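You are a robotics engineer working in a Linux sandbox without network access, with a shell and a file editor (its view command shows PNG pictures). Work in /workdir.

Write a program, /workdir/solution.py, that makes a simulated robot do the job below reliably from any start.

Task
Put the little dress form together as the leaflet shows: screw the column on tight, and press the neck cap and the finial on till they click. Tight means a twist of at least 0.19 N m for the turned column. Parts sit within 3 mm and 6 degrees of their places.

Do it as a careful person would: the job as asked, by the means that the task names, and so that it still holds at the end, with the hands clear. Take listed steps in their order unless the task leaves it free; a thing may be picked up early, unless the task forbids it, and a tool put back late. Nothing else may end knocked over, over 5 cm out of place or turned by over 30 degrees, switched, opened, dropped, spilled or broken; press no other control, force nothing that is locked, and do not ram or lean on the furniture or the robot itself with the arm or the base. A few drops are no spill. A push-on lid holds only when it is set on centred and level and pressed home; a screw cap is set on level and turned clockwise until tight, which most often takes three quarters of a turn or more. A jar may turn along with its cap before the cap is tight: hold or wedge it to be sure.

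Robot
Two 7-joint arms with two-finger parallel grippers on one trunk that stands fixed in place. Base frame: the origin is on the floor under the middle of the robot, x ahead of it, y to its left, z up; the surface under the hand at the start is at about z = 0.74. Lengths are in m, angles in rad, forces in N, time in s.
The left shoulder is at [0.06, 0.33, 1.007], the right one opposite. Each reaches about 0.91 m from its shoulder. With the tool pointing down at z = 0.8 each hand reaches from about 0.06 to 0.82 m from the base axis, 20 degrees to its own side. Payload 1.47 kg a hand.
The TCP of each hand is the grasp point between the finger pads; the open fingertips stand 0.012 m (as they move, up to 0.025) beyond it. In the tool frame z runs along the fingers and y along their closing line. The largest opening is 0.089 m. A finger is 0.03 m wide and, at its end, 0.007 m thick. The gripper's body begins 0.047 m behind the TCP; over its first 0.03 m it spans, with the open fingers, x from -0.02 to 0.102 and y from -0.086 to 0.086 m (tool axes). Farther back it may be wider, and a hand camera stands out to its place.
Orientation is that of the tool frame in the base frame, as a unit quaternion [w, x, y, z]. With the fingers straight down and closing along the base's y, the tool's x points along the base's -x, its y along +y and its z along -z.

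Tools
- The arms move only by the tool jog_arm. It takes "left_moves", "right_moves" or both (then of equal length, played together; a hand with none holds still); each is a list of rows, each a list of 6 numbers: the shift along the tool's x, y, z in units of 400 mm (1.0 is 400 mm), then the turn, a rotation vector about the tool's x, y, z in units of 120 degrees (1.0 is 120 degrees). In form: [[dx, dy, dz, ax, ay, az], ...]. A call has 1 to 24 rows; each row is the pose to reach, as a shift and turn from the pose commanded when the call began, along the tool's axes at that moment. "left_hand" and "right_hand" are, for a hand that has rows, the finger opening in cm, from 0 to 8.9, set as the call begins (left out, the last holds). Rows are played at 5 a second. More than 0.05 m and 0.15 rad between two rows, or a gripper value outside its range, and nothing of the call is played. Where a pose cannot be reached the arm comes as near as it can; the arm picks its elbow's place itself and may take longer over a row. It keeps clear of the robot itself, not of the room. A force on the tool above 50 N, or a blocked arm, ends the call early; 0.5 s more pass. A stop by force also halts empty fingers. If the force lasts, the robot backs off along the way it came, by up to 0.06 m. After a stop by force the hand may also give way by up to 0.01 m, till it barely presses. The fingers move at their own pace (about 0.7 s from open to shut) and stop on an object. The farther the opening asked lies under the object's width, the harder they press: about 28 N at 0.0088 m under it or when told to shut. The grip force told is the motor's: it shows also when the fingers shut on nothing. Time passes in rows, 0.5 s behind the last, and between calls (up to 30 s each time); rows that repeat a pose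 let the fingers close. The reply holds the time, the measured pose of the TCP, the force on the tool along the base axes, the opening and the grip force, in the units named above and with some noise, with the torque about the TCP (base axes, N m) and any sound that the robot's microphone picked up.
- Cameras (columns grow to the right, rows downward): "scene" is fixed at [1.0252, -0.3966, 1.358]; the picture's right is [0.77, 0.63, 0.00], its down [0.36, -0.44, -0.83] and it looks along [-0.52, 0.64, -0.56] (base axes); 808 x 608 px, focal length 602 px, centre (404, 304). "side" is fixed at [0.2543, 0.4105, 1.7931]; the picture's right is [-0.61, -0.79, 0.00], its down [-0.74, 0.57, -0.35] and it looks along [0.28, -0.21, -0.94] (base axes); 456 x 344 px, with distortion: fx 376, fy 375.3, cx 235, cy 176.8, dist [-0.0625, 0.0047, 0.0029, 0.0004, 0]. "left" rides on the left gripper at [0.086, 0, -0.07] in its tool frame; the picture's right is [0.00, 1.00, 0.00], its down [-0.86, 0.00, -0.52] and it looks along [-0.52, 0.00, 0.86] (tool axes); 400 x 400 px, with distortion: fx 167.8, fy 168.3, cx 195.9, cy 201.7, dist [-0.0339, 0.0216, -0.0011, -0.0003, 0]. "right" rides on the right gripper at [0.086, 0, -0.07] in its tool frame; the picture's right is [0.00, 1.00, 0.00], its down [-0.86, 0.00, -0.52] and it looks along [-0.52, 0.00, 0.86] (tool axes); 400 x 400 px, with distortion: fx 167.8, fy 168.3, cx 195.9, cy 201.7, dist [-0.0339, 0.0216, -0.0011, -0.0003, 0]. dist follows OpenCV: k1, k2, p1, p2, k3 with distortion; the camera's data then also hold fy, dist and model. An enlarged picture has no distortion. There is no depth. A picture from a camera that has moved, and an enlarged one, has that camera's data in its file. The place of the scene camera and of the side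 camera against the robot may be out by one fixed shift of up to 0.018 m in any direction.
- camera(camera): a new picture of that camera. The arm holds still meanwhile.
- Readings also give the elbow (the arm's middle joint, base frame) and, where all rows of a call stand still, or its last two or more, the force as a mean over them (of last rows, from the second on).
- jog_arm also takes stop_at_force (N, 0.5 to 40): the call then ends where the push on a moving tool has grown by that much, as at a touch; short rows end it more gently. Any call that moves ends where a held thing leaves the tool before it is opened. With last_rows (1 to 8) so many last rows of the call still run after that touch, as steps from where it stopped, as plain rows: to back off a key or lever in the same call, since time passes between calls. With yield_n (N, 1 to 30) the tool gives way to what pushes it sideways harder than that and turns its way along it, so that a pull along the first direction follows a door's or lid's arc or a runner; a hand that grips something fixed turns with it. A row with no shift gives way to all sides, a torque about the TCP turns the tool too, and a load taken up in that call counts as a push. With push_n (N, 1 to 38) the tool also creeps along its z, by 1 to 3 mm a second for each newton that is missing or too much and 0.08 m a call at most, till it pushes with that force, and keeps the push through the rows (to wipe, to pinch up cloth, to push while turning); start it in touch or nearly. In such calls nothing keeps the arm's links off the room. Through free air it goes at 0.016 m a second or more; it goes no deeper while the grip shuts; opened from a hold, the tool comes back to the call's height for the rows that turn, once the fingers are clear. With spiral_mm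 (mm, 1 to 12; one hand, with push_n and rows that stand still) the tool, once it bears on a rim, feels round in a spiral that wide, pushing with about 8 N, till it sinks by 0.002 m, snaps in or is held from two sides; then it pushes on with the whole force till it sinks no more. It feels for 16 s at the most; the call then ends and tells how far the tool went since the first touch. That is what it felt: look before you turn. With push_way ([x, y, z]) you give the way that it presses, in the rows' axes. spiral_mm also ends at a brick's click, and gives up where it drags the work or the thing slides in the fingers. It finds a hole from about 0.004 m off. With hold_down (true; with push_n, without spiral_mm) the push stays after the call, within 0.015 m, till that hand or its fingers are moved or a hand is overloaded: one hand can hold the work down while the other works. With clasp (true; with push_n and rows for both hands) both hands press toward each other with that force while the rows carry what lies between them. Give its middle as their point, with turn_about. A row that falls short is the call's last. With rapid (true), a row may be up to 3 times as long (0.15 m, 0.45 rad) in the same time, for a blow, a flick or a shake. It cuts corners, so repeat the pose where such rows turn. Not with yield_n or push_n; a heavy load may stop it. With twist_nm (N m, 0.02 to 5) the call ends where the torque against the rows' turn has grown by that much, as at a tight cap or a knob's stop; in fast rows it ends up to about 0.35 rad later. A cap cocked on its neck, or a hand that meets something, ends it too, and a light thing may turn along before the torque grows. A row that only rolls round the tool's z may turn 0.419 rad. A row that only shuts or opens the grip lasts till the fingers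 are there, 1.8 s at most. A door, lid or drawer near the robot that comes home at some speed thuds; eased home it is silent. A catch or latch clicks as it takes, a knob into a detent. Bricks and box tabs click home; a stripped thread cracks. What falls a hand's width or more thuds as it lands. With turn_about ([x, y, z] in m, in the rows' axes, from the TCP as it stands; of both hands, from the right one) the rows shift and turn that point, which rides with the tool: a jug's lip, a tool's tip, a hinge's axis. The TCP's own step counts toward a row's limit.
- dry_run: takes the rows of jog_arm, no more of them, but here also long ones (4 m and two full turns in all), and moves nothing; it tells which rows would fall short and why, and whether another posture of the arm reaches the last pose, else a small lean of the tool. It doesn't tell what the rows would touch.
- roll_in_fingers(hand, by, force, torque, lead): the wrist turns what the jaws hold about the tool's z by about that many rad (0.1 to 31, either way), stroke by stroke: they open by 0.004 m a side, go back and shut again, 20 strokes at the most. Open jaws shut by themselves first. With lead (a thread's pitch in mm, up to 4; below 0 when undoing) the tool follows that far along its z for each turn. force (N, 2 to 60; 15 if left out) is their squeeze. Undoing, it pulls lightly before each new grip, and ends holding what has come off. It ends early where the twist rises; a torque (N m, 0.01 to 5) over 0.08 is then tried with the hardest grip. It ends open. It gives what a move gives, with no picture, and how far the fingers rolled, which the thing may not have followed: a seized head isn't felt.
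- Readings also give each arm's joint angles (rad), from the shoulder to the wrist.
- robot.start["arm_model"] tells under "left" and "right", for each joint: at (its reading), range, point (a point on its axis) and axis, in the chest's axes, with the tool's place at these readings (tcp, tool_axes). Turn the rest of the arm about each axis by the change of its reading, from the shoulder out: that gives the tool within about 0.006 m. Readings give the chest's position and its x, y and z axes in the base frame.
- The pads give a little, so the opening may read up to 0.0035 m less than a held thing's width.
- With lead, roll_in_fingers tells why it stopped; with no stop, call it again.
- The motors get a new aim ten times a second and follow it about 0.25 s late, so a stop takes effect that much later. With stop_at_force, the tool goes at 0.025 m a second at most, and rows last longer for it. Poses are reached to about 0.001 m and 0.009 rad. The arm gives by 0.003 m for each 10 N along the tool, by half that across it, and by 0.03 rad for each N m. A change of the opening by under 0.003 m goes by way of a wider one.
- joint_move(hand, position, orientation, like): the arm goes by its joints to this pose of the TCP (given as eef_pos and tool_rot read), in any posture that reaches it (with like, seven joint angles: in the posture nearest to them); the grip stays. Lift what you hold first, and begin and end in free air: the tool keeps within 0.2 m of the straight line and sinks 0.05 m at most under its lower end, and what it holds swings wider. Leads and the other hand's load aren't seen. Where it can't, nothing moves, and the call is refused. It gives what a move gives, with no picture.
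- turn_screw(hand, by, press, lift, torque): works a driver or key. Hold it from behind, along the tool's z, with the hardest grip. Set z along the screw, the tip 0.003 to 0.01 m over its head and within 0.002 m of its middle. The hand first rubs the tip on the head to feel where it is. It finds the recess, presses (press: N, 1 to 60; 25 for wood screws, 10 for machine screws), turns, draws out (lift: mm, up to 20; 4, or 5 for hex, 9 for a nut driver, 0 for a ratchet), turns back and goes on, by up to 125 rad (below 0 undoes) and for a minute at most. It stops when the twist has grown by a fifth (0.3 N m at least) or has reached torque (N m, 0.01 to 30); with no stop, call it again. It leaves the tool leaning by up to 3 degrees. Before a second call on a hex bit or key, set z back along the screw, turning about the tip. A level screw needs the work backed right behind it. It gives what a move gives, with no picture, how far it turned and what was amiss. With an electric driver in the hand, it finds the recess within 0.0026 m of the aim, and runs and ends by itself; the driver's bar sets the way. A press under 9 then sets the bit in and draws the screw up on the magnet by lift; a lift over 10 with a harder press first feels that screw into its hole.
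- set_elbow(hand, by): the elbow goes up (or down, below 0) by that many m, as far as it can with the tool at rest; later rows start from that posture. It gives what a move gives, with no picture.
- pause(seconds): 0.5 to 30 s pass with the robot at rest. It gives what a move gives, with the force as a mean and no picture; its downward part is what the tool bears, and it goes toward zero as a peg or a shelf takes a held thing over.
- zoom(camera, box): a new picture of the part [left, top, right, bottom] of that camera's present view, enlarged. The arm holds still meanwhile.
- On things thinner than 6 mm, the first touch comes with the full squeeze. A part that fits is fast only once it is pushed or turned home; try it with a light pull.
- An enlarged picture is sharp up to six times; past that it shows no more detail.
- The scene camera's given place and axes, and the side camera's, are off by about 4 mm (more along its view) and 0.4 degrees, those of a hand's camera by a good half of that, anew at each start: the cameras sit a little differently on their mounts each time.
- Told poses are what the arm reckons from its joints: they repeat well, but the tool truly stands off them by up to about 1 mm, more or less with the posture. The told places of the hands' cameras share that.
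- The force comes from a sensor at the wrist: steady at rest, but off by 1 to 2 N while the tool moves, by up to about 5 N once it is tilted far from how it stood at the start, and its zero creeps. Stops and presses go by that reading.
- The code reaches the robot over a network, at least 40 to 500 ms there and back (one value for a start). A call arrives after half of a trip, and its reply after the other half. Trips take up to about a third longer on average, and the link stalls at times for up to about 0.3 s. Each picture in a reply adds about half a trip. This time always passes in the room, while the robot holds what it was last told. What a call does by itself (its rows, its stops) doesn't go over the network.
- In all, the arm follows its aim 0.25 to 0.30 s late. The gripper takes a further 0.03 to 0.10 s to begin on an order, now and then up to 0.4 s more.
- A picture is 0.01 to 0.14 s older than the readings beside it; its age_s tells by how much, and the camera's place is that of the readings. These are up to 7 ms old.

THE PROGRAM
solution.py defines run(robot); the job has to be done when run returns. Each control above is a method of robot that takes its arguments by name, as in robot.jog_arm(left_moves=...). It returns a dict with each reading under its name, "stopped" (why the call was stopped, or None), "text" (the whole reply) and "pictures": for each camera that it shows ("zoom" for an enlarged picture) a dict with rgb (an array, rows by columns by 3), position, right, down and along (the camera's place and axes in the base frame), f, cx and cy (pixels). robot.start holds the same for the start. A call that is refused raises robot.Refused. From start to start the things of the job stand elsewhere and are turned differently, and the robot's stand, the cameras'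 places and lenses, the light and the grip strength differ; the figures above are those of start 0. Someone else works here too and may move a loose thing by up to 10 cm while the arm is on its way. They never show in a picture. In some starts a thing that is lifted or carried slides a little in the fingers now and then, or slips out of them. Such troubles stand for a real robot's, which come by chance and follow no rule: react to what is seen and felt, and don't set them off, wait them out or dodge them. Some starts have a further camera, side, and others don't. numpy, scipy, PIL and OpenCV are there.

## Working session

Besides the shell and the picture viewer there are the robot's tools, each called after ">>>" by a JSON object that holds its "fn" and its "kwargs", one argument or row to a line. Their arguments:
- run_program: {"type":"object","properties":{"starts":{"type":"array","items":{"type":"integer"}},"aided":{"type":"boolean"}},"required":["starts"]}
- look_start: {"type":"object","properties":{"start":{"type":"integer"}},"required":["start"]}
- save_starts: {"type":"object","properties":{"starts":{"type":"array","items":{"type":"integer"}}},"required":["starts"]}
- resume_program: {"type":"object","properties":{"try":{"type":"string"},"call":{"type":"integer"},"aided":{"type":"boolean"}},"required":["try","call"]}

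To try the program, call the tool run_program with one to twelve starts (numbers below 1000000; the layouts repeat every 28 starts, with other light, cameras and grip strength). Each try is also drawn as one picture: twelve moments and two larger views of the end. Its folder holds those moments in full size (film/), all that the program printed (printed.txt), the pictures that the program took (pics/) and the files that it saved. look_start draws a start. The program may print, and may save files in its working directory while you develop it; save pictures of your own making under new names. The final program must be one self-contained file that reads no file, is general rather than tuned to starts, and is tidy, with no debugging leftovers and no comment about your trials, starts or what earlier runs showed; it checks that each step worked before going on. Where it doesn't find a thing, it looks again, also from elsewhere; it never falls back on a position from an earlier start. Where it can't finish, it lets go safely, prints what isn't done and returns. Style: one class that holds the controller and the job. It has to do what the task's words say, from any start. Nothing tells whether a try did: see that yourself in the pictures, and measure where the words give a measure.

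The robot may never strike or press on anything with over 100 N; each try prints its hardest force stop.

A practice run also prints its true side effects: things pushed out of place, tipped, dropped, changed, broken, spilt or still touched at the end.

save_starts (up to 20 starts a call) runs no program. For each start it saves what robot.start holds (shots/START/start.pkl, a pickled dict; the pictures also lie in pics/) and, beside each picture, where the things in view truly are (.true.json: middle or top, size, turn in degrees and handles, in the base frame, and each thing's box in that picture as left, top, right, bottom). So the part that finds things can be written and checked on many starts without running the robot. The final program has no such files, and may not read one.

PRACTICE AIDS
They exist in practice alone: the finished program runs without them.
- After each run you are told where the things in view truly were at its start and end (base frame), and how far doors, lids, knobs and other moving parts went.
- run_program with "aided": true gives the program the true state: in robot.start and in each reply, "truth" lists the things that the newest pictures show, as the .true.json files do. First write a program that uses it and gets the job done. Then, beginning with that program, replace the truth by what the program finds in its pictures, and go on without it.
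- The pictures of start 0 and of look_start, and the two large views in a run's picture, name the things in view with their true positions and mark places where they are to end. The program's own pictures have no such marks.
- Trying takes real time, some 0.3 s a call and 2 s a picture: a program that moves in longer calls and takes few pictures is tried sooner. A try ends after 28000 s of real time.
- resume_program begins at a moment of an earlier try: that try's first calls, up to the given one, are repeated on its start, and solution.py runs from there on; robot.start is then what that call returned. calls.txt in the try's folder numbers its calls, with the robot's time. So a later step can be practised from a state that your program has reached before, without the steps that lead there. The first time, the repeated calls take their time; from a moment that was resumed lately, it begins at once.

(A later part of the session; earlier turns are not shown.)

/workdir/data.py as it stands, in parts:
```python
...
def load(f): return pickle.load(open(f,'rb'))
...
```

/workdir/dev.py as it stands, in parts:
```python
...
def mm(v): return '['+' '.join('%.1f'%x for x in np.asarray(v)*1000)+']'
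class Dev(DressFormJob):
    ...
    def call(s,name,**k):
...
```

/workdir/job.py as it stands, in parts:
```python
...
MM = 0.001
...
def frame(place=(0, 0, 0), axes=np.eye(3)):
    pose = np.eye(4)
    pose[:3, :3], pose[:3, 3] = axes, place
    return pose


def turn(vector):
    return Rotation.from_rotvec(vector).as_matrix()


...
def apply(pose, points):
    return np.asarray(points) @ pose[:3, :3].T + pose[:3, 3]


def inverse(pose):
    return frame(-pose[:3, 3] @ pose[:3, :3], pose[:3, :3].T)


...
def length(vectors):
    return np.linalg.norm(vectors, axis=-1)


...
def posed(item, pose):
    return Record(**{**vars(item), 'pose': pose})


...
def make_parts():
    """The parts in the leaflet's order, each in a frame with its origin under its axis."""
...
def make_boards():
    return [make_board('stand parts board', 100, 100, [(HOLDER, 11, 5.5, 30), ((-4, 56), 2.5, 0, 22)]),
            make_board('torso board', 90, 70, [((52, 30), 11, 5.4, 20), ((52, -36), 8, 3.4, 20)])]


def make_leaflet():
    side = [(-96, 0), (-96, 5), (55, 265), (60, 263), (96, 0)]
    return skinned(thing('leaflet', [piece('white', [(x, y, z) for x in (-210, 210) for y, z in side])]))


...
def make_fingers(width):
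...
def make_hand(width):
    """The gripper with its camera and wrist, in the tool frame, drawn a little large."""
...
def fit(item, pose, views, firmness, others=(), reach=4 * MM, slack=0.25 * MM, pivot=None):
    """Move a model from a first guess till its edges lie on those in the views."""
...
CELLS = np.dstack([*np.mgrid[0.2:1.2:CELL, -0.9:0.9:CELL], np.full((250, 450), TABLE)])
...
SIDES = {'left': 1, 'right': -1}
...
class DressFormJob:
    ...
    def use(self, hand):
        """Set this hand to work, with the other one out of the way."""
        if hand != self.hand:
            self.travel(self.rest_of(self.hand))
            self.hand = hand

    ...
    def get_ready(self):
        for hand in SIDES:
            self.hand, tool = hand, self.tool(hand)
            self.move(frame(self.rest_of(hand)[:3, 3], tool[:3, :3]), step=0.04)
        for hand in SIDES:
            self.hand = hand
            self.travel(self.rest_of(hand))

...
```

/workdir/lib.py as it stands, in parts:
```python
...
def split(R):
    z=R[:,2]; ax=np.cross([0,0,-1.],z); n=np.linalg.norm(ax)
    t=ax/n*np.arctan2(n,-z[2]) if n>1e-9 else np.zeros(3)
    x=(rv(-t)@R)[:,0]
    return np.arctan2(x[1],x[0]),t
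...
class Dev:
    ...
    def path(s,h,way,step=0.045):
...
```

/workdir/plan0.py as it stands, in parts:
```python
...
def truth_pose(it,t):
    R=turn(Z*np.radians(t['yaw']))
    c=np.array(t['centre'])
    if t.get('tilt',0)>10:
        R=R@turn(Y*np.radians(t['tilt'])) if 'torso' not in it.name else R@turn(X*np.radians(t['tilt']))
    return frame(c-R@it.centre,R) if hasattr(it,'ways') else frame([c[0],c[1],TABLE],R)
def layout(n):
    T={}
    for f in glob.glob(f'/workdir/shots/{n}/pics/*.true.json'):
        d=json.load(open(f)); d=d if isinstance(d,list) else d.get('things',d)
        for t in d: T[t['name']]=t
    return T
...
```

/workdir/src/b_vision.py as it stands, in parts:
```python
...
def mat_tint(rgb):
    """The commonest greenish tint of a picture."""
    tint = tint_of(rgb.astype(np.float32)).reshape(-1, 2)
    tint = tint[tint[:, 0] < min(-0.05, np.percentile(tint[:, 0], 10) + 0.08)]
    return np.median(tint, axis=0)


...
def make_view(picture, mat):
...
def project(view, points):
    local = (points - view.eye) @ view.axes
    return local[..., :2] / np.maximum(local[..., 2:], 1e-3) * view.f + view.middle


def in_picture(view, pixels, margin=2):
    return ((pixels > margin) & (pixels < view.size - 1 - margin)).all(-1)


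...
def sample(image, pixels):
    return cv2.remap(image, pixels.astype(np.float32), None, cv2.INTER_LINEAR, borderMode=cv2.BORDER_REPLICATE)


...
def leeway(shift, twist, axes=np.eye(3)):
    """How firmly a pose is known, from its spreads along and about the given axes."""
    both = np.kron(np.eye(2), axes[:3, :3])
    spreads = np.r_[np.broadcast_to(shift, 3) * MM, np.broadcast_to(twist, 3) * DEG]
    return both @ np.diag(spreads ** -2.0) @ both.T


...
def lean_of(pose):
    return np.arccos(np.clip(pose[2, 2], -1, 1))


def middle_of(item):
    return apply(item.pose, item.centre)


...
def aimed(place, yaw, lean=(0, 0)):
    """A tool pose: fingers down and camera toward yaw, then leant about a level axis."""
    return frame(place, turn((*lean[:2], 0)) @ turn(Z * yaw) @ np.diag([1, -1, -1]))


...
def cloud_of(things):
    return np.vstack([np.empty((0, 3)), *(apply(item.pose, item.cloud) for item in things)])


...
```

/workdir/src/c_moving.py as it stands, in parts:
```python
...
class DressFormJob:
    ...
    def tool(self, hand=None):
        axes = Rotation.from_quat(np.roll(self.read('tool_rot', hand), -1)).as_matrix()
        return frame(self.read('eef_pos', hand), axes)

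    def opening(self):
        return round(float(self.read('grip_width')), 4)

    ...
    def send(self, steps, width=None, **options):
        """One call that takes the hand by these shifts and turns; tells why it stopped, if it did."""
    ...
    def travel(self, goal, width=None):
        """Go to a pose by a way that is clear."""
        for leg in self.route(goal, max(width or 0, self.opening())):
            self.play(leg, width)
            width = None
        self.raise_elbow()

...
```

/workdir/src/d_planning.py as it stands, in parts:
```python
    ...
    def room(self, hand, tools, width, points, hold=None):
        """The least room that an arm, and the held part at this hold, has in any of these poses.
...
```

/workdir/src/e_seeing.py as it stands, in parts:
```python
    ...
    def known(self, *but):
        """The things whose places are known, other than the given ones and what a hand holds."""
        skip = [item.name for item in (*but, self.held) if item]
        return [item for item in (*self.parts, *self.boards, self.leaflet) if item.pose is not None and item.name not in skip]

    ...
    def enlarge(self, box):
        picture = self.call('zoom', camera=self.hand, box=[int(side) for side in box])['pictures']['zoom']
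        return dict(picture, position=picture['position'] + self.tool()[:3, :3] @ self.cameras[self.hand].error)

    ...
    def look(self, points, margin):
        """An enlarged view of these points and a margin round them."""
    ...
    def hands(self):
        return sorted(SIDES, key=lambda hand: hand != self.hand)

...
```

```bash
cd /workdir && cat > solution.py <<'E'
import sys; sys.path.insert(0,'/workdir')
from dev import *
from plan0 import truth_pose
def run(robot):
    d=Dev(robot); d.get_ready(); out={}
    for h in d.hands():
        d.use(h); cam=d.cameras[h]; rec=out[h]=dict(f=[],p=[])
        d.travel(aimed((0.55, 0.22 * SIDES[h], 1.06), 0) @ frame(axes=turn(Y * 0.7)), 0.07)
        wide=d.enlarge([0,0,400,400]); cam.mat=rec['mat']=mat_tint(wide['rgb'])
        for w in (0.089,0.07,0.03,0.004):
            d.send([np.zeros(6)]*3,w); d.call('pause',seconds=0.5)
            d.keep=[]; old=d.view_of; d.view_of=lambda p:p
            p=d.look(apply(d.tool(),[(0.008,0,0.012)]),w/2+0.02); d.view_of=old
            rec['f'].append((d.tool(),d.opening(),p))
    for it in (*d.parts,*d.boards):
        if it.name in d.T: it.pose=truth_pose(it,d.T[it.name])
    for h in d.hands():
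        d.use(h); rec=out[h]
        its=[i for i in d.parts if i.pose is not None and i.stuff in('wood','brass') and lean_of(i.pose)<0.01]
        its.sort(key=lambda i:length((middle_of(i)-(0.5,0.15*SIDES[h],0))[:2]))
        for it in its[:3]:
            for yaw in (0,-1.6*SIDES[h]):
                try:
                    t=aimed(apply(it.pose,it.centre*(1,1,0)+Z*it.high[2])+Z*0.045,yaw)
                    if d.room(h,[t],0.05,cloud_of(d.known()))<0.008: continue
                    d.travel(t,0.05); d.call('pause',seconds=0.5)
                    old=d.view_of; d.view_of=lambda p:p
                    p=d.look(apply(it.pose,it.points),0.01); d.view_of=old
                    rec['p'].append((d.tool(),d.opening(),p,it.name,it.pose))
                except Setback as e: print(e)
    pickle.dump(out,open('cal.pkl','wb'))
E
```

```text
(no output)
```

>>> {"fn": "run_program", "kwargs": {
  "starts": [11,30,5,3,34,41],
  "aided": true
}}

```text
start 11: the program ran to its end; ended at 148 s after 85 calls; force stops 0; side effects: none; picture: runs/017_start11/film.png
truly, at the start (base frame, m): studded foot middle [0.465, -0.085, 0.761], turned 100.0 degrees; cross foot middle [0.595, 0.044, 0.751], turned 25.0 degrees; brass rosette middle [0.432, 0.303, 0.744], turned 43.0 degrees; steel pole middle [0.658, 0.29, 0.794], turned -97.0 degrees; brass sleeve middle [0.685, 0.217, 0.759], turned -136.0 degrees; linen torso middle [0.681, -0.378, 0.815], turned -54.0 degrees; turned column middle [0.591, 0.251, 0.774], turned -42.0 degrees; neck cap middle [0.646, -0.049, 0.75], turned 51.0 degrees; brass finial middle [0.472, -0.366, 0.755], turned -134.0 degrees; torso board middle [0.57, -0.255, 0.75], turned -90.0 degrees; stand parts board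 middle [0.589, 0.231, 0.755], turned -97.0 degrees
truly, at the end (base frame, m): studded foot middle [0.465, -0.085, 0.761], turned 100.0 degrees; cross foot middle [0.682, 0.045, 0.751], turned 25.0 degrees; brass rosette middle [0.432, 0.303, 0.744], turned 43.0 degrees; steel pole middle [0.658, 0.29, 0.794], turned -97.0 degrees; brass sleeve middle [0.685, 0.217, 0.759], turned -136.0 degrees; linen torso middle [0.681, -0.378, 0.815], turned -54.0 degrees; turned column middle [0.591, 0.251, 0.774], turned -42.0 degrees; neck cap middle [0.646, -0.049, 0.75], turned 51.0 degrees; brass finial middle [0.472, -0.366, 0.755], turned -134.0 degrees; stand parts board middle [0.589, 0.231, 0.755], turned -97.0 degrees; torso board middle [0.57, -0.255, 0.75], turned -90.0 degrees; leaflet middle [0.876, 0.314, 0.873], turned -84.0 degrees; yellow t-shirt middle [0.983, -0.126, 0.774], its own corners (two of the hem, then the upper outer ends) [[0.887, -0.158, 0.743], [0.979, -0.161, 0.741], [1.052, -0.198, 0.744], [0.949, -0.031, 0.741]], the middle of its top edge [1.078, -0.085, 0.751], 23% lying open

start 30: the program ran to its end; ended at 117 s after 86 calls; force stops 0; side effects: none; picture: runs/017_start30/film.png
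truly, at the start (base frame, m): studded foot middle [0.48, -0.235, 0.761], turned -100.0 degrees; cross foot middle [0.507, 0.195, 0.759], turned -110.0 degrees; brass rosette middle [0.609, -0.09, 0.744], turned -138.0 degrees; steel pole middle [0.671, 0.163, 0.794], turned -121.0 degrees; brass sleeve middle [0.751, -0.022, 0.751], turned -35.0 degrees; linen torso middle [0.742, -0.186, 0.815], turned -106.0 degrees; turned column middle [0.497, -0.087, 0.766], turned -85.0 degrees; neck cap middle [0.576, -0.277, 0.758], turned 98.0 degrees; brass finial middle [0.749, -0.372, 0.755], turned 136.0 degrees; stand parts board middle [0.585, 0.137, 0.755], turned -121.0 degrees; torso board middle [0.605, -0.338, 0.75], turned -92.0 degrees
truly, at the end (base frame, m): studded foot middle [0.48, -0.235, 0.761], turned -100.0 degrees; cross foot middle [0.507, 0.195, 0.759], turned -110.0 degrees; brass rosette middle [0.645, -0.045, 0.744], turned -138.0 degrees; steel pole middle [0.671, 0.163, 0.794], turned -121.0 degrees; brass sleeve middle [0.751, -0.022, 0.751], turned -35.0 degrees; linen torso middle [0.742, -0.186, 0.815], turned -106.0 degrees; turned column middle [0.497, -0.087, 0.766], turned -85.0 degrees; neck cap middle [0.576, -0.277, 0.758], turned 98.0 degrees; brass finial middle [0.749, -0.372, 0.755], turned 136.0 degrees; stand parts board middle [0.585, 0.137, 0.755], turned -121.0 degrees; torso board middle [0.605, -0.338, 0.75], turned -92.0 degrees; leaflet middle [0.916, 0.229, 0.873], turned -81.0 degrees; yellow t-shirt middle [1.033, -0.226, 0.774], its own corners (two of the hem, then the upper outer ends) [[0.937, -0.258, 0.743], [1.029, -0.261, 0.741], [1.102, -0.298, 0.744], [0.999, -0.131, 0.741]], the middle of its top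 edge [1.128, -0.185, 0.751], 23% lying open

start 5: the program ran to its end; ended at 107 s after 84 calls; force stops 0; side effects: none; picture: runs/017_start5/film.png
truly, at the start (base frame, m): studded foot middle [0.801, 0.021, 0.761], turned -176.0 degrees; cross foot middle [0.568, 0.271, 0.759], turned -41.0 degrees; brass rosette middle [0.501, 0.063, 0.744], turned 75.0 degrees; steel pole middle [0.684, 0.35, 0.794], turned -90.0 degrees; brass sleeve middle [0.685, 0.437, 0.751], turned 72.0 degrees; linen torso middle [0.625, 0.067, 0.815], turned 44.0 degrees; turned column middle [0.466, 0.313, 0.766], turned 106.0 degrees; neck cap middle [0.749, -0.184, 0.75], turned -88.0 degrees; brass finial middle [0.529, -0.102, 0.755], turned 172.0 degrees; torso board middle [0.592, -0.188, 0.75], turned -84.0 degrees; stand parts board middle [0.622, 0.284, 0.755], turned -90.0 degrees
truly, at the end (base frame, m): studded foot middle [0.801, 0.021, 0.761], turned -176.0 degrees; cross foot middle [0.568, 0.271, 0.759], turned -41.0 degrees; brass rosette middle [0.501, 0.063, 0.744], turned 75.0 degrees; steel pole middle [0.684, 0.35, 0.794], turned -90.0 degrees; brass sleeve middle [0.685, 0.437, 0.751], turned 72.0 degrees; linen torso middle [0.625, 0.067, 0.815], turned 44.0 degrees; turned column middle [0.466, 0.313, 0.766], turned 106.0 degrees; neck cap middle [0.749, -0.184, 0.75], turned -88.0 degrees; brass finial middle [0.529, -0.102, 0.755], turned 172.0 degrees; torso board middle [0.592, -0.188, 0.75], turned -84.0 degrees; yellow t-shirt middle [1.033, -0.075, 0.774], its own corners (two of the hem, then the upper outer ends) [[0.937, -0.107, 0.743], [1.029, -0.111, 0.741], [1.102, -0.147, 0.744], [0.999, 0.02, 0.741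]], the middle of its top edge [1.128, -0.035, 0.751], 23% lying open; stand parts board middle [0.622, 0.284, 0.755], turned -90.0 degrees

start 3: the program ran to its end; ended at 126 s after 87 calls; force stops 0; side effects: none; picture: runs/017_start3/film.png
truly, at the start (base frame, m): studded foot middle [0.516, -0.068, 0.761], turned 25.0 degrees; cross foot middle [0.57, 0.042, 0.751], turned -164.0 degrees; brass rosette middle [0.684, 0.021, 0.744], turned -63.0 degrees; steel pole middle [0.691, 0.271, 0.794], turned -90.0 degrees; brass sleeve middle [0.729, 0.378, 0.751], turned -128.0 degrees; linen torso middle [0.595, -0.424, 0.815], turned -117.0 degrees; turned column middle [0.457, 0.112, 0.766], turned 57.0 degrees; neck cap middle [0.589, -0.15, 0.75], turned 119.0 degrees; brass finial middle [0.526, -0.332, 0.755], turned 99.0 degrees; torso board middle [0.62, -0.255, 0.75], turned -90.0 degrees; stand parts board middle [0.628, 0.206, 0.755], turned -90.0 degrees
truly, at the end (base frame, m): studded foot middle [0.516, -0.068, 0.761], turned 25.0 degrees; cross foot middle [0.57, 0.042, 0.751], turned -164.0 degrees; brass rosette middle [0.684, 0.021, 0.744], turned -63.0 degrees; steel pole middle [0.691, 0.271, 0.794], turned -90.0 degrees; brass sleeve middle [0.729, 0.378, 0.751], turned -128.0 degrees; linen torso middle [0.595, -0.424, 0.815], turned -117.0 degrees; turned column middle [0.533, 0.078, 0.766], turned 54.0 degrees; neck cap middle [0.589, -0.15, 0.75], turned 119.0 degrees; brass finial middle [0.526, -0.332, 0.755], turned 99.0 degrees; torso board middle [0.62, -0.255, 0.75], turned -90.0 degrees

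start 34: the program crashed; ended at 2 s after 1 calls; force stops 0; side effects: none; picture: runs/017_start34/film.png
truly, at the start (base frame, m): studded foot middle [0.645, -0.113, 0.761], turned -88.0 degrees; cross foot middle [0.543, -0.075, 0.751], turned -172.0 degrees; brass rosette middle [0.662, 0.258, 0.744], turned 165.0 degrees; steel pole middle [0.66, 0.177, 0.794], turned -91.0 degrees; brass sleeve middle [0.59, -0.135, 0.751], turned 75.0 degrees; linen torso middle [0.517, -0.187, 0.815], turned 108.0 degrees; turned column middle [0.579, 0.21, 0.774], turned -125.0 degrees; neck cap middle [0.685, -0.448, 0.75], turned 0.0 degrees; brass finial middle [0.696, -0.166, 0.755], turned 136.0 degrees; torso board middle [0.595, -0.378, 0.75], turned -86.0 degrees; stand parts board middle [0.597, 0.112, 0.755], turned -91.0 degrees
truly, at the end (base frame, m): studded foot middle [0.645, -0.113, 0.761], turned -88.0 degrees; cross foot middle [0.543, -0.075, 0.751], turned -172.0 degrees; brass rosette middle [0.662, 0.258, 0.744], turned 165.0 degrees; steel pole middle [0.66, 0.177, 0.794], turned -91.0 degrees; brass sleeve middle [0.59, -0.135, 0.751], turned 75.0 degrees; linen torso middle [0.517, -0.187, 0.815], turned 108.0 degrees; turned column middle [0.579, 0.21, 0.774], turned -125.0 degrees; neck cap middle [0.685, -0.448, 0.75], turned 0.0 degrees; brass finial middle [0.696, -0.166, 0.755], turned 136.0 degrees; torso board middle [0.595, -0.378, 0.75], turned -86.0 degrees; stand parts board middle [0.597, 0.112, 0.755], turned -91.0 degrees
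Traceback (most recent call last):
  File "solution.py", line 5, in run
    d=Dev(robot); d.get_ready(); out={}
                  ~~~~~~~~~~~^^
  File "/workdir/job.py", line 1630, in get_ready
    self.move(frame(self.rest_of(hand)[:3, 3], tool[:3, :3]), step=0.04)
    ~~~~~~~~~^^^^^^^^^^^^^^^^^^^^^^^^^^^^^^^^^^^^^^^^^^^^^^^^^^^^^^^^^^^
  File "/workdir/job.py", line 794, in move
    self.play(self.line(goal, step), width)
    ~~~~~~~~~^^^^^^^^^^^^^^^^^^^^^^^^^^^^^^
  File "/workdir/job.py", line 785, in play
    raise Setback(f'the {self.hand} hand did not get there: {stopped or "out of reach"}')
job.Setback: the left hand did not get there: stopped in row 4 (left hand): the arm was blocked (forearm on something outside); the commanded pose is now the measured one

start 41: the program ran to its end; ended at 116 s after 83 calls; force stops 0; side effects: none; picture: runs/017_start41/film.png
truly, at the start (base frame, m): studded foot middle [0.546, 0.113, 0.761], turned -48.0 degrees; cross foot middle [0.7, 0.417, 0.751], turned -89.0 degrees; brass rosette middle [0.724, 0.147, 0.744], turned 142.0 degrees; steel pole middle [0.633, 0.387, 0.794], turned -90.0 degrees; brass sleeve middle [0.663, 0.054, 0.751], turned -73.0 degrees; linen torso middle [0.661, -0.088, 0.823], turned 92.0 degrees; turned column middle [0.479, 0.451, 0.766], turned -1.0 degrees; neck cap middle [0.755, -0.08, 0.75], turned 5.0 degrees; brass finial middle [0.603, -0.148, 0.763], turned 80.0 degrees; torso board middle [0.626, -0.154, 0.75], turned -92.0 degrees; stand parts board middle [0.57, 0.321, 0.755], turned -90.0 degrees
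truly, at the end (base frame, m): studded foot middle [0.546, 0.113, 0.761], turned -48.0 degrees; cross foot middle [0.7, 0.417, 0.751], turned -89.0 degrees; brass rosette middle [0.724, 0.147, 0.744], turned 142.0 degrees; steel pole middle [0.633, 0.387, 0.794], turned -90.0 degrees; brass sleeve middle [0.663, 0.054, 0.751], turned -73.0 degrees; linen torso middle [0.661, -0.088, 0.823], turned 92.0 degrees; turned column middle [0.479, 0.451, 0.766], turned -1.0 degrees; neck cap middle [0.755, -0.08, 0.75], turned 5.0 degrees; brass finial middle [0.603, -0.148, 0.763], turned 80.0 degrees; torso board middle [0.626, -0.154, 0.75], turned -92.0 degrees; yellow t-shirt middle [1.033, -0.026, 0.774], its own corners (two of the hem, then the upper outer ends) [[0.937, -0.058, 0.743], [1.029, -0.061, 0.741], [1.102, -0.098, 0.744], [0.999, 0.069, 0.741]], the middle of its top edge [1.128, 0.015, 0.751], 23% lying open; stand parts board middle [0.57, 0.321, 0.755], turned -90.0 degrees
the right hand did not get there: out of reach
```

```bash
cd /workdir && export OMP_NUM_THREADS=1 OPENBLAS_NUM_THREADS=1 && cat > t14.py <<'E'
import sys,glob,pickle
from dev import *
for r in sorted(glob.glob('runs/017_*/cal.pkl')):
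    out=pickle.load(open(r,'rb')); j=DressFormJob(Record(start=pickle.load(open(r.replace('cal','start'),'rb'))))
    P={p.name:p for p in j.parts}
    for h,rec in out.items():
        mount=frame((0.0857,0,-0.07),j.cameras[h].mount[:3,:3])
        def mk(tool,p,err):
            c=tool@mount; A=np.c_[p['right'],p['down'],p['along']]
            return make_view(dict(p,position=c[:3,3]+tool[:3,:3]@err),rec['mat'])
        es=[]
        for tool,w,p in rec['f']:
            v=mk(tool,p,np.zeros(3)); f=make_fingers(w)
            res=fit(f,tool,[v],leeway(3,0.01),reach=8*MM); res=fit(f,res.pose,[v],leeway(2,0.01),reach=2*MM); res=fit(f,res.pose,[v],leeway(2,0.01),reach=1*MM)
            es.append(f.centre-apply(inverse(tool)@res.pose,f.centre)); print(r[9:16],h,'w%.1f'%(w*1000),mm(es[-1]),'%.2f'%res.score,end=' | ') if w>0.08 else print('w%.1f'%(w*1000),mm(es[-1]),'%.2f'%res.score,end=' | ')
        print(); s=[]
        for tool,w,p,name,pose in rec['p']:
            v=mk(tool,p,es[1]); v.hand=[posed(make_fingers(w),tool)]
            res=fit(P[name],pose,[v],leeway(3,0.05),reach=4*MM); res=fit(P[name],res.pose,[v],leeway(5,0.05),reach=1*MM)
            if res.score>0.5: s.append(es[1]-(res.pose-pose)[:3,3]@tool[:3,:3])
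        print('      parts:',[mm(x) for x in s])
E
python t14.py; python - <<'E'
import pickle
for n in ('017_start34','017_start11','017_start3'):
    s=pickle.load(open(f'/workdir/runs/{n}/start.pkl','rb')); print({k:v for k,v in s.items() if k.startswith(('left','right','chest')) and 'force' not in k and 'torque' not in k})
E
cat runs/017_start34/log.txt
```

```text
start11 right w88.8 [1.9 0.9 -2.7] 0.62 | w69.9 [2.0 0.9 -2.8] 0.61 | w30.0 [2.1 0.9 -3.0] 0.68 | w4.1 [2.4 0.8 -3.4] 0.66 | 
      parts: ['[2.3 0.7 -3.4]', '[2.8 1.2 -3.4]', '[2.1 0.7 -2.2]', '[2.4 1.0 -2.4]']
start11 left w88.8 [-1.0 2.2 -5.2] 0.58 | w69.9 [-0.9 2.2 -5.3] 0.59 | w30.0 [-0.8 2.1 -5.5] 0.61 | w4.1 [-0.4 2.1 -6.0] 0.72 | 
      parts: ['[-2.8 2.4 -3.6]', '[-2.0 2.8 -3.7]', '[-1.7 1.9 -4.5]', '[-1.5 2.6 -4.6]']
start3/ right w88.8 [-2.9 -0.2 3.9] 0.45 | w70.0 [-2.7 -0.2 3.6] 0.46 | w30.0 [-2.6 -0.3 3.3] 0.53 | w4.0 [-2.1 -0.3 2.8] 0.57 | 
      parts: ['[-2.8 -1.1 4.4]', '[-3.3 -0.1 5.0]', '[-2.4 -1.0 4.9]', '[-3.4 0.0 4.5]', '[-2.0 -1.0 4.5]']
start3/ left w88.8 [2.6 -0.7 -1.1] 0.55 | w70.0 [2.8 -0.8 -1.3] 0.54 | w30.0 [2.9 -0.9 -1.4] 0.67 | w4.0 [3.1 -0.9 -1.7] 0.69 | 
      parts: ['[5.4 3.1 -15.6]', '[3.3 -0.6 -0.8]', '[3.1 -0.5 -1.4]']
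start30 right w88.8 [-2.6 0.3 2.9] 0.57 | w69.9 [-2.6 0.3 2.7] 0.50 | w30.0 [-2.5 0.3 2.6] 0.64 | w3.9 [-2.7 0.3 2.8] 0.61 | 
      parts: ['[-3.4 1.0 4.3]', '[-3.0 0.7 4.6]', '[-3.3 0.6 2.7]', '[-1.5 -0.9 -0.1]']
start30 left w88.8 [-1.2 -1.5 0.3] 0.52 | w69.9 [-1.1 -1.5 0.2] 0.51 | w30.0 [-0.9 -1.5 -0.1] 0.62 | w3.9 [-1.1 -1.5 0.0] 0.63 | 
      parts: ['[-1.3 -1.4 0.3]', '[-1.0 -0.8 0.6]', '[-2.0 -1.2 1.3]', '[-1.9 -1.5 1.3]', '[-1.8 -2.2 1.0]']
start41 right w88.8 [-0.5 -1.4 0.8] 0.56 | w69.9 [-0.4 -1.5 0.7] 0.48 | w30.0 [-0.2 -1.5 0.5] 0.47 | w4.1 [0.2 -1.5 -0.0] 0.46 | 
      parts: ['[-1.2 -1.4 2.1]', '[-0.9 -1.6 1.8]', '[-0.1 -1.7 1.7]']
start41 left w88.8 [-0.3 0.9 -3.6] 0.59 | w69.9 [-0.1 0.6 -3.8] 0.59 | w30.0 [0.0 0.5 -4.1] 0.65 | w4.1 [0.4 0.5 -4.7] 0.68 | 
      parts: ['[-0.6 1.4 -4.5]', '[1.1 0.9 -4.9]', '[-0.8 1.6 -3.9]', '[0.7 0.6 -4.4]', '[-0.8 1.8 -3.4]', '[1.2 0.8 -3.7]']
start5/ right w88.8 [1.9 0.9 -1.9] 0.57 | w70.0 [2.1 0.9 -2.1] 0.57 | w30.0 [2.1 0.8 -2.2] 0.64 | w4.0 [2.2 0.8 -2.3] 0.68 | 
      parts: ['[1.6 0.4 -1.2]', '[1.9 0.5 -1.0]', '[2.2 0.3 -0.8]', '[1.4 0.7 -0.7]', '[2.5 0.5 -0.6]']
start5/ left w88.8 [-0.1 1.4 2.4] 0.63 | w70.0 [0.1 1.4 2.2] 0.59 | w30.0 [0.2 1.4 2.1] 0.68 | w4.0 [0.3 1.5 1.9] 0.70 | 
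      parts: ['[0.6 1.8 2.7]', '[0.9 1.8 1.9]', '[1.0 1.6 1.3]', '[-0.4 1.2 2.9]', '[-1.2 1.6 3.0]']
{'left_eef_pos': [0.3595, 0.1549, 1.0879], 'left_tool_rot': [0.0, 0.0, 1.0, 0.0], 'left_grip_width': 0.0887, 'left_joint angles': [1.073, -0.492, -0.41, 2.115, -0.19, 1.485, -2.417], 'left_elbow': [0.0319, 0.4239, 1.288], 'right_eef_pos': [0.4145, -0.206, 1.0388], 'right_tool_rot': [0.001, 0.0, 1.0, 0.0], 'right_grip_width': 0.0887, 'right_joint angles': [1.4, -0.583, -0.833, 2.166, -0.426, 1.407, -2.41], 'right_elbow': [0.076, -0.4659, 1.2709], 'chest position': [-0.0001, 0.0001, 1.0069], 'chest axes': [[1.0, 0.0004, 0.0], [-0.0004, 1.0, 0.0], [0.0, 0.0, 1.0]]}
{'left_eef_pos': [0.3994, 0.2339, 1.0935], 'left_tool_rot': [0.0, 0.0, 1.0, 0.0], 'left_grip_width': 0.0888, 'left_joint angles': [1.054, -0.529, -0.574, 2.077, -0.278, 1.522, -2.583], 'left_elbow': [0.03, 0.4401, 1.282], 'right_eef_pos': [0.4503, -0.1065, 1.0076], 'right_tool_rot': [0.0, 0.0, 1.0, 0.0], 'right_grip_width': 0.0888, 'right_joint angles': [0.525, -0.089, -0.003, 2.023, 0.0, 1.208, -2.621], 'right_elbow': [0.0829, -0.3172, 1.3039], 'chest position': [-0.0001, -0.0, 1.0068], 'chest axes': [[1.0, 0.0, 0.0], [0.0, 1.0, 0.0], [0.0, 0.0, 1.0]]}
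{'left_eef_pos': [0.4404, 0.1431, 1.0482], 'left_tool_rot': [0.0, 0.0, 1.0, 0.0], 'left_grip_width': 0.0888, 'left_joint angles': [0.712, -0.194, -0.23, 2.009, -0.045, 1.321, -2.644], 'left_elbow': [0.0629, 0.3429, 1.3041], 'right_eef_pos': [0.4611, -0.2343, 1.0118], 'right_tool_rot': [0.0, 0.0, 1.0, 0.001], 'right_grip_width': 0.0888, 'right_joint angles': [1.576, -0.593, -1.091, 2.112, -0.531, 1.363, -2.456], 'right_elbow': [0.107, -0.474, 1.2631], 'chest position': [0.0001, 0.0, 1.0069], 'chest axes': [[1.0, 0.0004, 0.0], [-0.0004, 1.0, 0.0], [0.0, 0.0, 1.0]]}
1 t2   ! jog_arm left {} left joints allow a turn about the tool's z of: [1.745, -6.283] the left forearm leant on something, up to 31 N stops so far: 1 stopped in row 4 (left hand): the arm was  F [ 0.1 -0.3  0.3]
```

View /workdir/runs/017_start34/film.png

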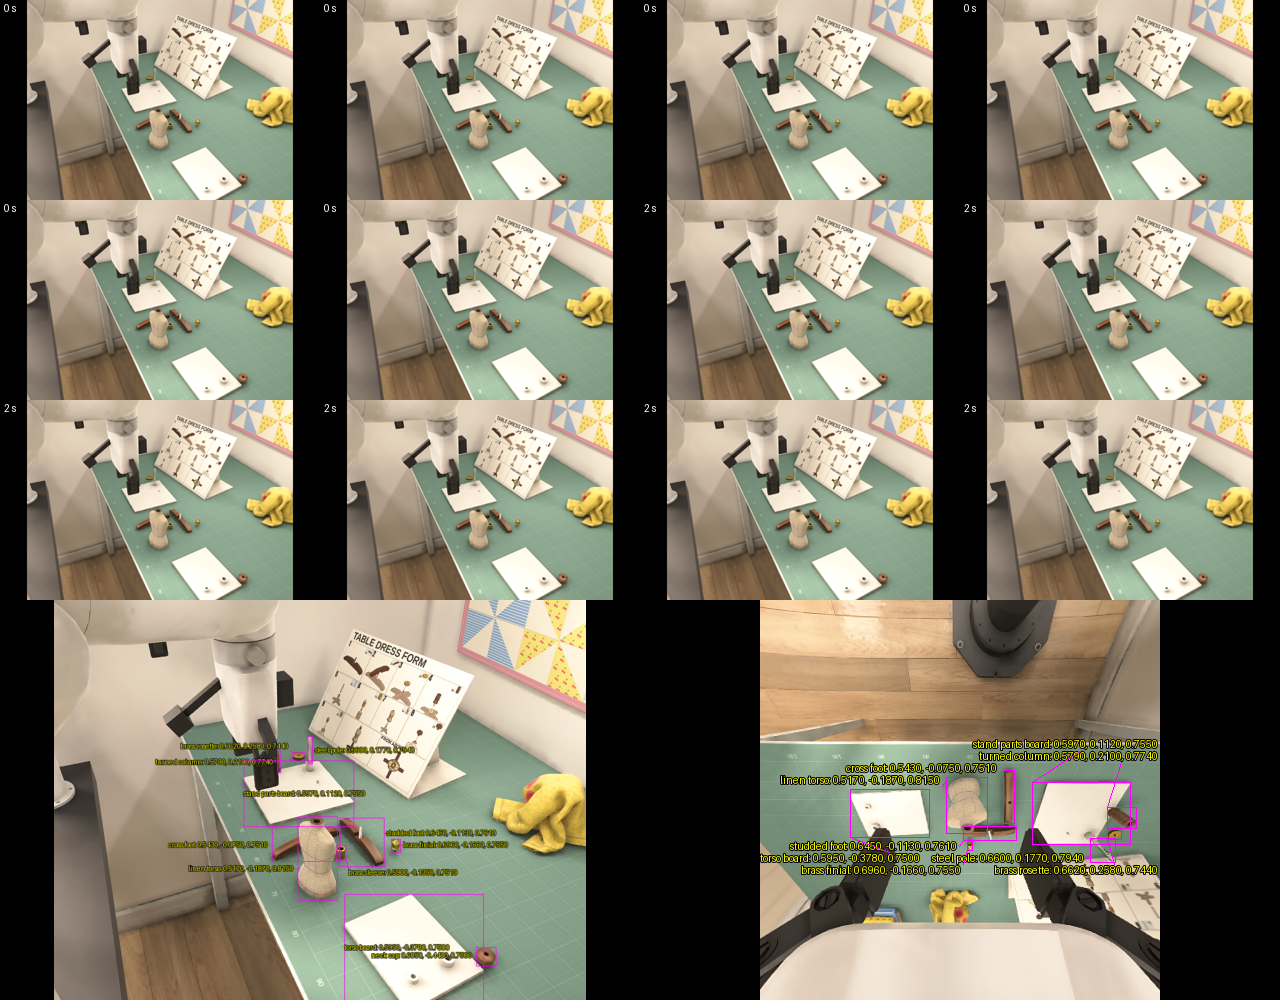

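```bash
cd /workdir && export OMP_NUM_THREADS=1 OPENBLAS_NUM_THREADS=1 && cat > t15.py <<'E'
import sys,glob,pickle
from dev import *
from plan0 import layout
for n in range(14):
    T=layout(n); s=pickle.load(open(f'shots/{n}/start.pkl','rb'))
    sh=T.get('yellow t-shirt',{}).get('centre'); lf=T.get('leaflet',{}).get('centre')
    ys=[T[k]['centre'][1] for k in T if k not in('leaflet','yellow t-shirt') and 'board' not in k]
    print(n,'shirt',sh,'wall~%.2f'%(sh[1]+0.778) if sh else '','leaf',lf,'parts y %.2f..%.2f'%(min(ys),max(ys)),'L',np.round(s['left_eef_pos'],2),'elbow',np.round(s['left_elbow'],2),'R',np.round(s['right_eef_pos'],2),[k for k in T if k.split()[-1] not in 'foot rosette pole sleeve torso column cap finial board leaflet t-shirt'])
E
python t15.py; grep -h table runs/01[1-6]*/log.txt runs/011*/printed.txt 2>/dev/null | cut -c1-70 | head; python - <<'E'
import pickle
s=pickle.load(open('/workdir/runs/017_start34/start.pkl','rb')); print(s['arm_model']['left']); print(s['text'] if 'text' in s else '')
E
```

```text
0 shirt None  leaf None parts y -0.12..0.44 L [0.21 0.58 1.09] elbow [0.13 0.17 1.25] R [ 0.46 -0.02  1.03] []
1 shirt None  leaf None parts y -0.35..0.35 L [0.42 0.19 1.07] elbow [0.07 0.42 1.29] R [ 0.42 -0.19  1.04] []
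2 shirt None  leaf None parts y -0.37..0.20 L [0.39 0.04 1.05] elbow [0.07 0.32 1.3 ] R [ 0.39 -0.36  1.05] []
3 shirt None  leaf None parts y -0.42..0.38 L [0.44 0.14 1.05] elbow [0.06 0.34 1.3 ] R [ 0.46 -0.23  1.01] []
4 shirt None  leaf None parts y -0.37..0.37 L [0.38 0.26 1.09] elbow [0.02 0.48 1.26] R [ 0.45 -0.09  1.  ] []
5 shirt None  leaf None parts y -0.18..0.44 L [0.4  0.23 1.06] elbow [0.05 0.46 1.27] R [ 0.48 -0.13  0.99] []
6 shirt None  leaf None parts y -0.45..0.26 L [0.44 0.14 1.01] elbow [0.07 0.34 1.3 ] R [ 0.42 -0.2   1.08] []
7 shirt None  leaf None parts y -0.17..0.37 L [0.45 0.28 1.03] elbow [0.1  0.52 1.23] R [ 0.37 -0.12  1.08] []
8 shirt None  leaf None parts y -0.30..0.30 L [0.44 0.13 1.01] elbow [0.08 0.34 1.3 ] R [ 0.4  -0.23  1.06] []
9 shirt None  leaf [0.868, 0.242, 0.873] parts y -0.26..0.31 L [0.47 0.13 1.01] elbow [0.09 0.31 1.3 ] R [ 0.43 -0.16  1.03] []
10 shirt None  leaf None parts y -0.29..0.22 L [0.43 0.17 1.03] elbow [0.05 0.36 1.3 ] R [ 0.42 -0.19  1.01] []
11 shirt None  leaf None parts y -0.38..0.30 L [0.4  0.23 1.09] elbow [0.03 0.44 1.28] R [ 0.45 -0.11  1.01] []
12 shirt None  leaf None parts y -0.35..0.36 L [0.41 0.22 1.07] elbow [0.01 0.38 1.3 ] R [ 0.43 -0.18  1.02] []
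13 shirt None  leaf [0.92, 0.403, 0.873] parts y -0.15..0.45 L [0.56 0.34 1.01] elbow [0.17 0.51 1.22] R [ 0.38 -0.1   1.09] []
44 t61 table [ 0.36  -0.696  1.18   0.652] cam ['[-2.0 1.9 -6.4]', '[1
44 t50 table [ 0.412 -0.7    1.196  0.652] cam ['[1.3 -1.4 -1.3]', '[-
44 t59 table [ 0.36  -0.696  1.176  0.652] cam ['[-2.3 2.1 -6.0]', '[2
45 t46 table [ 0.412 -0.804  1.196  0.552] cam ['[-0.4 -2.0 1.2]', '[-
45 t42 table [ 0.412 -0.648  1.196  0.7  ] cam ['[0.3 0.7 2.6]', '[1.2
{'at': [1.07355, -0.49218, -0.41015, 2.11464, -0.19042, 1.48562, -2.41763], 'range': [[-3.05433, 3.05433], [-2.02458, 2.05949], [-3.05433, 3.05433], [-0.05236, 3.15905], [-3.05433, 3.05433], [-1.65806, 3.10669], [-3.05433, 3.05433]], 'point': [[0.06, 0.33, 0.0], [0.06, 0.33, 0.0], [-0.006, 0.4517, 0.2582], [0.0326, 0.4244, 0.281], [0.3028, 0.205, 0.3276], [0.3028, 0.205, 0.3276], [0.3597, 0.1547, 0.2306]], 'axis': [[0.0, 0.0, -1.0], [0.8789, 0.477, 0.0], [0.2254, -0.4153, -0.8813], [0.6384, 0.7463, -0.1884], [-0.7464, 0.66, 0.0852], [0.6624, 0.7491, 0.0002], [0.0, -0.0003, 1.0]], 'slides': [False, False, False, False, False, False, False], 'tcp': [0.3597, 0.1547, 0.0808], 'tool_axes': [[-1.0, 0.0001, 0.0], [0.0001, 1.0, 0.0003], [0.0, 0.0003, -1.0]]}
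t: 0.0
left_eef_pos: [0.3595, 0.1549, 1.0879]
left_tool_rot: [0.0, 0.0, 1.0, 0.0]
left_wrist_force: [0.0, 0.0, 0.0]
left_wrist_torque: [0.0, 0.0, 0.0]
left_grip_width: 0.0887
left_finger_force: 0.1
left_joint angles: [1.073, -0.492, -0.41, 2.115, -0.19, 1.485, -2.417]
left_elbow: [0.0319, 0.4239, 1.288]
right_eef_pos: [0.4145, -0.206, 1.0388]
right_tool_rot: [0.001, 0.0, 1.0, 0.0]
right_wrist_force: [0.0, 0.0, 0.0]
right_wrist_torque: [0.0, 0.0, 0.0]
right_grip_width: 0.0887
right_finger_force: 0.0
right_joint angles: [1.4, -0.583, -0.833, 2.166, -0.426, 1.407, -2.41]
right_elbow: [0.076, -0.4659, 1.2709]
chest position: [-0.0001, 0.0001, 1.0069]
chest axes: [[1.0, 0.0004, 0.0], [-0.0004, 1.0, 0.0], [0.0, 0.0, 1.0]]
```

```bash
cd /workdir && export OMP_NUM_THREADS=1 OPENBLAS_NUM_THREADS=1 && cat > t15.py <<'E'
import sys,glob,pickle
from dev import *
def ext(views):
    shown=np.zeros(CELLS.shape[:2],np.float32)
    for v in views:
        px=project(v,CELLS); shown=np.maximum(shown,sample(v.like['mat'],px)*in_picture(v,px))
    shown=cv2.morphologyEx(np.uint8(shown>0.6),cv2.MORPH_OPEN,np.ones((9,9)))
    return np.percentile(CELLS[shown>0][:,:2],(0.05,99.95),axis=0).ravel().round(2) if shown.any() else None
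for f in [f'shots/{n}/start.pkl' for n in range(14)]+sorted(glob.glob('runs/01[1-7]_start[2-6]?/start.pkl')):
    s=pickle.load(open(f,'rb')); P=s['pictures']; out=[]
    for c in ('scene','left','right'):
        p=P[c]
        if c!='scene':
            K=np.array([[p['f'],0,p['cx']],[0,p.get('fy',p['f']),p['cy']],[0,0,1]]); K2=K.copy(); K2[1,1]=p['f']
            p=dict(p,rgb=cv2.undistort(p['rgb'],K,np.array(p['dist']),None,K2))
        out.append(ext([make_view(p,mat_tint(P[c]['rgb']))]))
    print(f[:-10],*out,np.round(P['scene']['position'],2))
E
python t15.py
```

```text
shots/0 [ 0.38 -0.38  1.12  0.69] [ 0.36 -0.35  1.09  0.7 ] [ 0.36 -0.65  1.16  0.51] [ 1.03 -0.4   1.36]
shots/1 [ 0.34 -0.46  1.14  0.69] [ 0.36 -0.59  1.16  0.7 ] [ 0.36 -0.66  1.17  0.44] [ 0.74 -0.72  1.46]
shots/2 [ 0.42 -0.56  1.14  0.54] [ 0.41 -0.79  1.2   0.55] [ 0.41 -0.8   1.2   0.29] [ 0.76 -0.58  1.59]
shots/3 [ 0.42 -0.68  1.2   0.65] [ 0.42 -0.64  1.2   0.65] [ 0.41 -0.71  1.2   0.36] [0.8  0.51 1.7 ]
shots/4 [ 0.42 -0.46  1.2   0.68] [ 0.41 -0.6   1.2   0.7 ] [ 0.41 -0.65  1.19  0.45] [ 0.53 -0.69  1.56]
shots/5 [ 0.42 -0.32  1.2   0.7 ] [ 0.41 -0.6   1.2   0.7 ] [ 0.42 -0.65  1.2   0.44] [ 0.63 -0.77  1.77]
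shots/6 [ 0.4  -0.6   1.2   0.54] [ 0.41 -0.59  1.12  0.55] [ 0.41 -0.79  1.2   0.51] [ 0.35 -1.06  1.63]
shots/7 [ 0.4  -0.43  1.2   0.72] [ 0.41 -0.47  1.2   0.7 ] [ 0.41 -0.65  1.2   0.62] [ 0.63 -0.94  2.17]
shots/8 [ 0.47 -0.56  1.2   0.61] [ 0.46 -0.65  1.2   0.6 ] [ 0.46 -0.76  1.2   0.49] [ 0.36 -0.58  1.51]
shots/9 [ 0.36 -0.33  1.01  0.57] [ 0.36 -0.56  1.16  0.6 ] [ 0.36 -0.74  1.15  0.44] [ 0.68 -0.61  1.44]
shots/10 [ 0.42 -0.42  1.14  0.54] [ 0.41 -0.61  1.2   0.55] [ 0.41 -0.8   1.13  0.53] [ 0.85 -0.54  1.58]
shots/11 [ 0.36 -0.52  1.17  0.64] [ 0.36 -0.58  1.15  0.64] [ 0.36 -0.7   1.17  0.46] [ 0.33 -0.75  1.5 ]
shots/12 [ 0.45 -0.58  0.99  0.62] [ 0.46 -0.64  1.2   0.65] [ 0.46 -0.7   1.2   0.45] [ 0.98 -0.46  1.61]
shots/13 [ 0.42 -0.3   1.11  0.78] [ 0.41 -0.32  1.2   0.75] [ 0.41 -0.6   1.2   0.71] [ 0.89 -0.48  1.46]
runs/011_start29 [ 0.36 -0.46  1.16  0.66] [ 0.36 -0.61  1.17  0.7 ] [ 0.36 -0.65  1.17  0.45] [ 0.73 -0.68  1.51]
runs/011_start34 [ 0.42 -0.54  1.2   0.52] [ 0.41 -0.72  1.2   0.55] [ 0.41 -0.79  1.2   0.41] [ 0.27 -0.78  1.37]
runs/011_start35 [ 0.42 -0.21  1.11  0.69] [ 0.41 -0.57  1.2   0.7 ] [ 0.41 -0.65  1.2   0.5 ] [ 0.54 -0.62  1.4 ]
runs/011_start37 [ 0.37 -0.33  0.98  0.58] [ 0.36 -0.63  1.18  0.6 ] [ 0.36 -0.75  1.17  0.59] [ 0.69 -0.62  1.44]
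runs/011_start40 [ 0.46 -0.48  1.2   0.6 ] [ 0.46 -0.59  1.2   0.65] [ 0.46 -0.7   1.2   0.4 ] [ 0.45 -0.67  1.53]
runs/011_start41 [ 0.43 -0.24  1.2   0.74] [ 0.41 -0.57  1.2   0.74] [ 0.41 -0.6   1.2   0.56] [ 0.72 -0.42  1.6 ]
runs/012_start30 [ 0.42 -0.53  1.18  0.54] [ 0.41 -0.76  1.2   0.55] [ 0.41 -0.8   1.2   0.26] [ 0.65 -0.8   1.91]
runs/012_start32 [ 0.4  -0.5   1.2   0.69] [ 0.41 -0.47  1.2   0.7 ] [ 0.41 -0.64  1.2   0.68] [ 0.39 -1.01  1.71]
runs/012_start38 [ 0.41 -0.34  1.08  0.54] [ 0.41 -0.66  1.2   0.55] [ 0.41 -0.81  1.2   0.56] [ 0.5  -0.71  1.48]
runs/012_start57 [ 0.36 -0.45  1.16  0.71] [ 0.36 -0.43  1.18  0.71] [ 0.36 -0.66  1.18  0.46] [ 0.69 -0.71  1.49]
runs/012_start59 [ 0.42 -0.5   1.1   0.62] [ 0.41 -0.71  1.2   0.64] [ 0.41 -0.7   1.2   0.3 ] [ 1.05 -0.67  1.43]
runs/012_start67 [ 0.36 -0.54  1.17  0.64] [ 0.36 -0.54  1.17  0.65] [ 0.36 -0.7   1.16  0.46] [ 0.29 -0.76  1.47]
runs/016_start30 [ 0.42 -0.53  1.18  0.54] [ 0.41 -0.76  1.2   0.55] [ 0.41 -0.8   1.2   0.26] [ 0.65 -0.8   1.91]
runs/017_start30 [ 0.42 -0.53  1.18  0.54] [ 0.41 -0.76  1.2   0.55] [ 0.41 -0.8   1.2   0.26] [ 0.65 -0.8   1.91]
runs/017_start34 [ 0.42 -0.54  1.2   0.52] [ 0.41 -0.72  1.2   0.55] [ 0.41 -0.79  1.2   0.41] [ 0.27 -0.78  1.37]
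runs/017_start41 [ 0.43 -0.24  1.2   0.74] [ 0.41 -0.57  1.2   0.74] [ 0.41 -0.6   1.2   0.56] [ 0.72 -0.42  1.6 ]
```

```bash
cd /workdir && export OMP_NUM_THREADS=1 OPENBLAS_NUM_THREADS=1 && python -m cProfile -s tottime plan0.py 0 3 2>&1 | head -32 | cut -c1-330; python - <<'E'
from plan0 import *
for n in range(14):
    T=layout(n); print(n,[(k,t['tilt']) for k,t in T.items() if t.get('tilt',0)>1])
for p in (*make_parts(),*make_boards(),make_leaflet()): print(p.name,len(p.cloud),len(p.planes),len(p.points),end='; ')
h=make_hand(0.03); print(len(h.cloud),len(h.planes),len(h.pieces))
E
```

```text
plan0.py:18: RuntimeWarning: invalid value encountered in arccos
  t=np.degrees(np.arccos(-g.tool[2,2])); r=np.degrees(wrap(yaw_of(g.tool)-heading(g.tool[:3,3]-j.shoulders[g.hand])))
0 near 0.35 site [0.648 0.14 ] 75  aside [] 0.5s
   foot l c1.4 t0 r72 tip-30,6 2s | foot l c1.4 t0 r76 tip-30,6 2s | rose l c4.6 t12 r-39 tip-10,6 6s | colu l c0.5 t0 r5 tip0,20 1s | pole l c0.5 t0 r-3 tip0,41 2s | slee l c0.7 t0 r-4 tip0,6 1s | tors l c1.4 t8 r11 tip-1,139 1s | cap l c2.4 t23 r-0 tip-2,9 3s | fini l c1.2 t7 r-7 tip-1,15 1s
3 near 0.35 site [ 0.48  -0.028] 15  aside [] 0.4s
   foot l c1.1 t0 r69 tip-30,6 2s | foot l c1.3 tnan r43 tip-30,6 2s | rose l c3.3 t0 r-7 tip0,3 8s | colu l c0.5 t0 r-4 tip0,20 1s | pole l c0.5 t0 r5 tip0,41 2s | slee l c0.7 t0 r3 tip0,6 1s | tors r c1.2 t0 r43 tip0,136 1s | cap r c1.6 t8 r70 tip-6,7 1s | fini r c1.0 t0 r-6 tip0,13 0s
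         15553231 function calls (15497445 primitive calls) in 37.647 seconds

   Ordered by: internal time

   ncalls  tottime  percall  cumtime  percall filename:lineno(function)
    49895    5.605    0.000    5.605    0.000 {method 'reduceat' of 'numpy.ufunc' objects}
  1071578    4.938    0.000    4.938    0.000 {method 'reduce' of 'numpy.ufunc' objects}
    49895    2.428    0.000    9.071    0.000 job.py:154(outside)
   260078    1.975    0.000    2.011    0.000 job.py:40(apply)
    49803    1.804    0.000   13.760    0.000 job.py:682(distance_to)
    38414    1.790    0.000   16.043    0.000 job.py:834(room)
    50501    1.637    0.000    3.497    0.000 job.py:655(off_line)
   405282    1.510    0.000    3.326    0.000 _linalg.py:2623(norm)
   532592    1.320    0.000    3.000    0.000 job.py:44(inverse)
   773103    1.200    0.000    1.664    0.000 _twodim_base_impl.py:176(eye)
       18    1.055    0.059   18.023    1.001 job.py:923(grasp_options)
   773082    0.912    0.000    2.576    0.000 job.py:26(frame)
    33664    0.768    0.000    2.627    0.000 job.py:660(strain)
    84165    0.757    0.000    1.815    0.000 job.py:642(wrist_of)
      420    0.643    0.002   11.208    0.027 job.py:692(holds_on)
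       18    0.577    0.032   35.566    1.976 job.py:948(grasp)
    50501    0.557    0.000    2.371    0.000 job.py:1066(floor)
   185233    0.459    0.000    1.695    0.000 job.py:61(unit)
    94459    0.457    0.000    0.457    0.000 job.py:32(turn)
   152615    0.404    0.000    0.404    0.000 _methods.py:98(_clip)
    50501    0.379    0.000    1.550    0.000 job.py:648(elbow_of)
0 [('brass rosette', 26)]
1 []
2 []
3 []
4 [('cross foot', 2), ('brass rosette', 25)]
5 []
6 []
7 []
8 [('cross foot', 3), ('linen torso', 87)]
9 [('cross foot', 3)]
10 [('turned column', 90)]
11 []
12 []
13 []
studded foot 1156 156 220; cross foot 1091 74 100; brass rosette 258 122 160; turned column 582 408 560; steel pole 336 122 160; brass sleeve 234 122 160; linen torso 2871 1396 1440; neck cap 253 204 280; brass finial 185 326 440; stand parts board 69 90 168; torso board 101 90 168; leaflet 2716 7 10; 132 78 11
```

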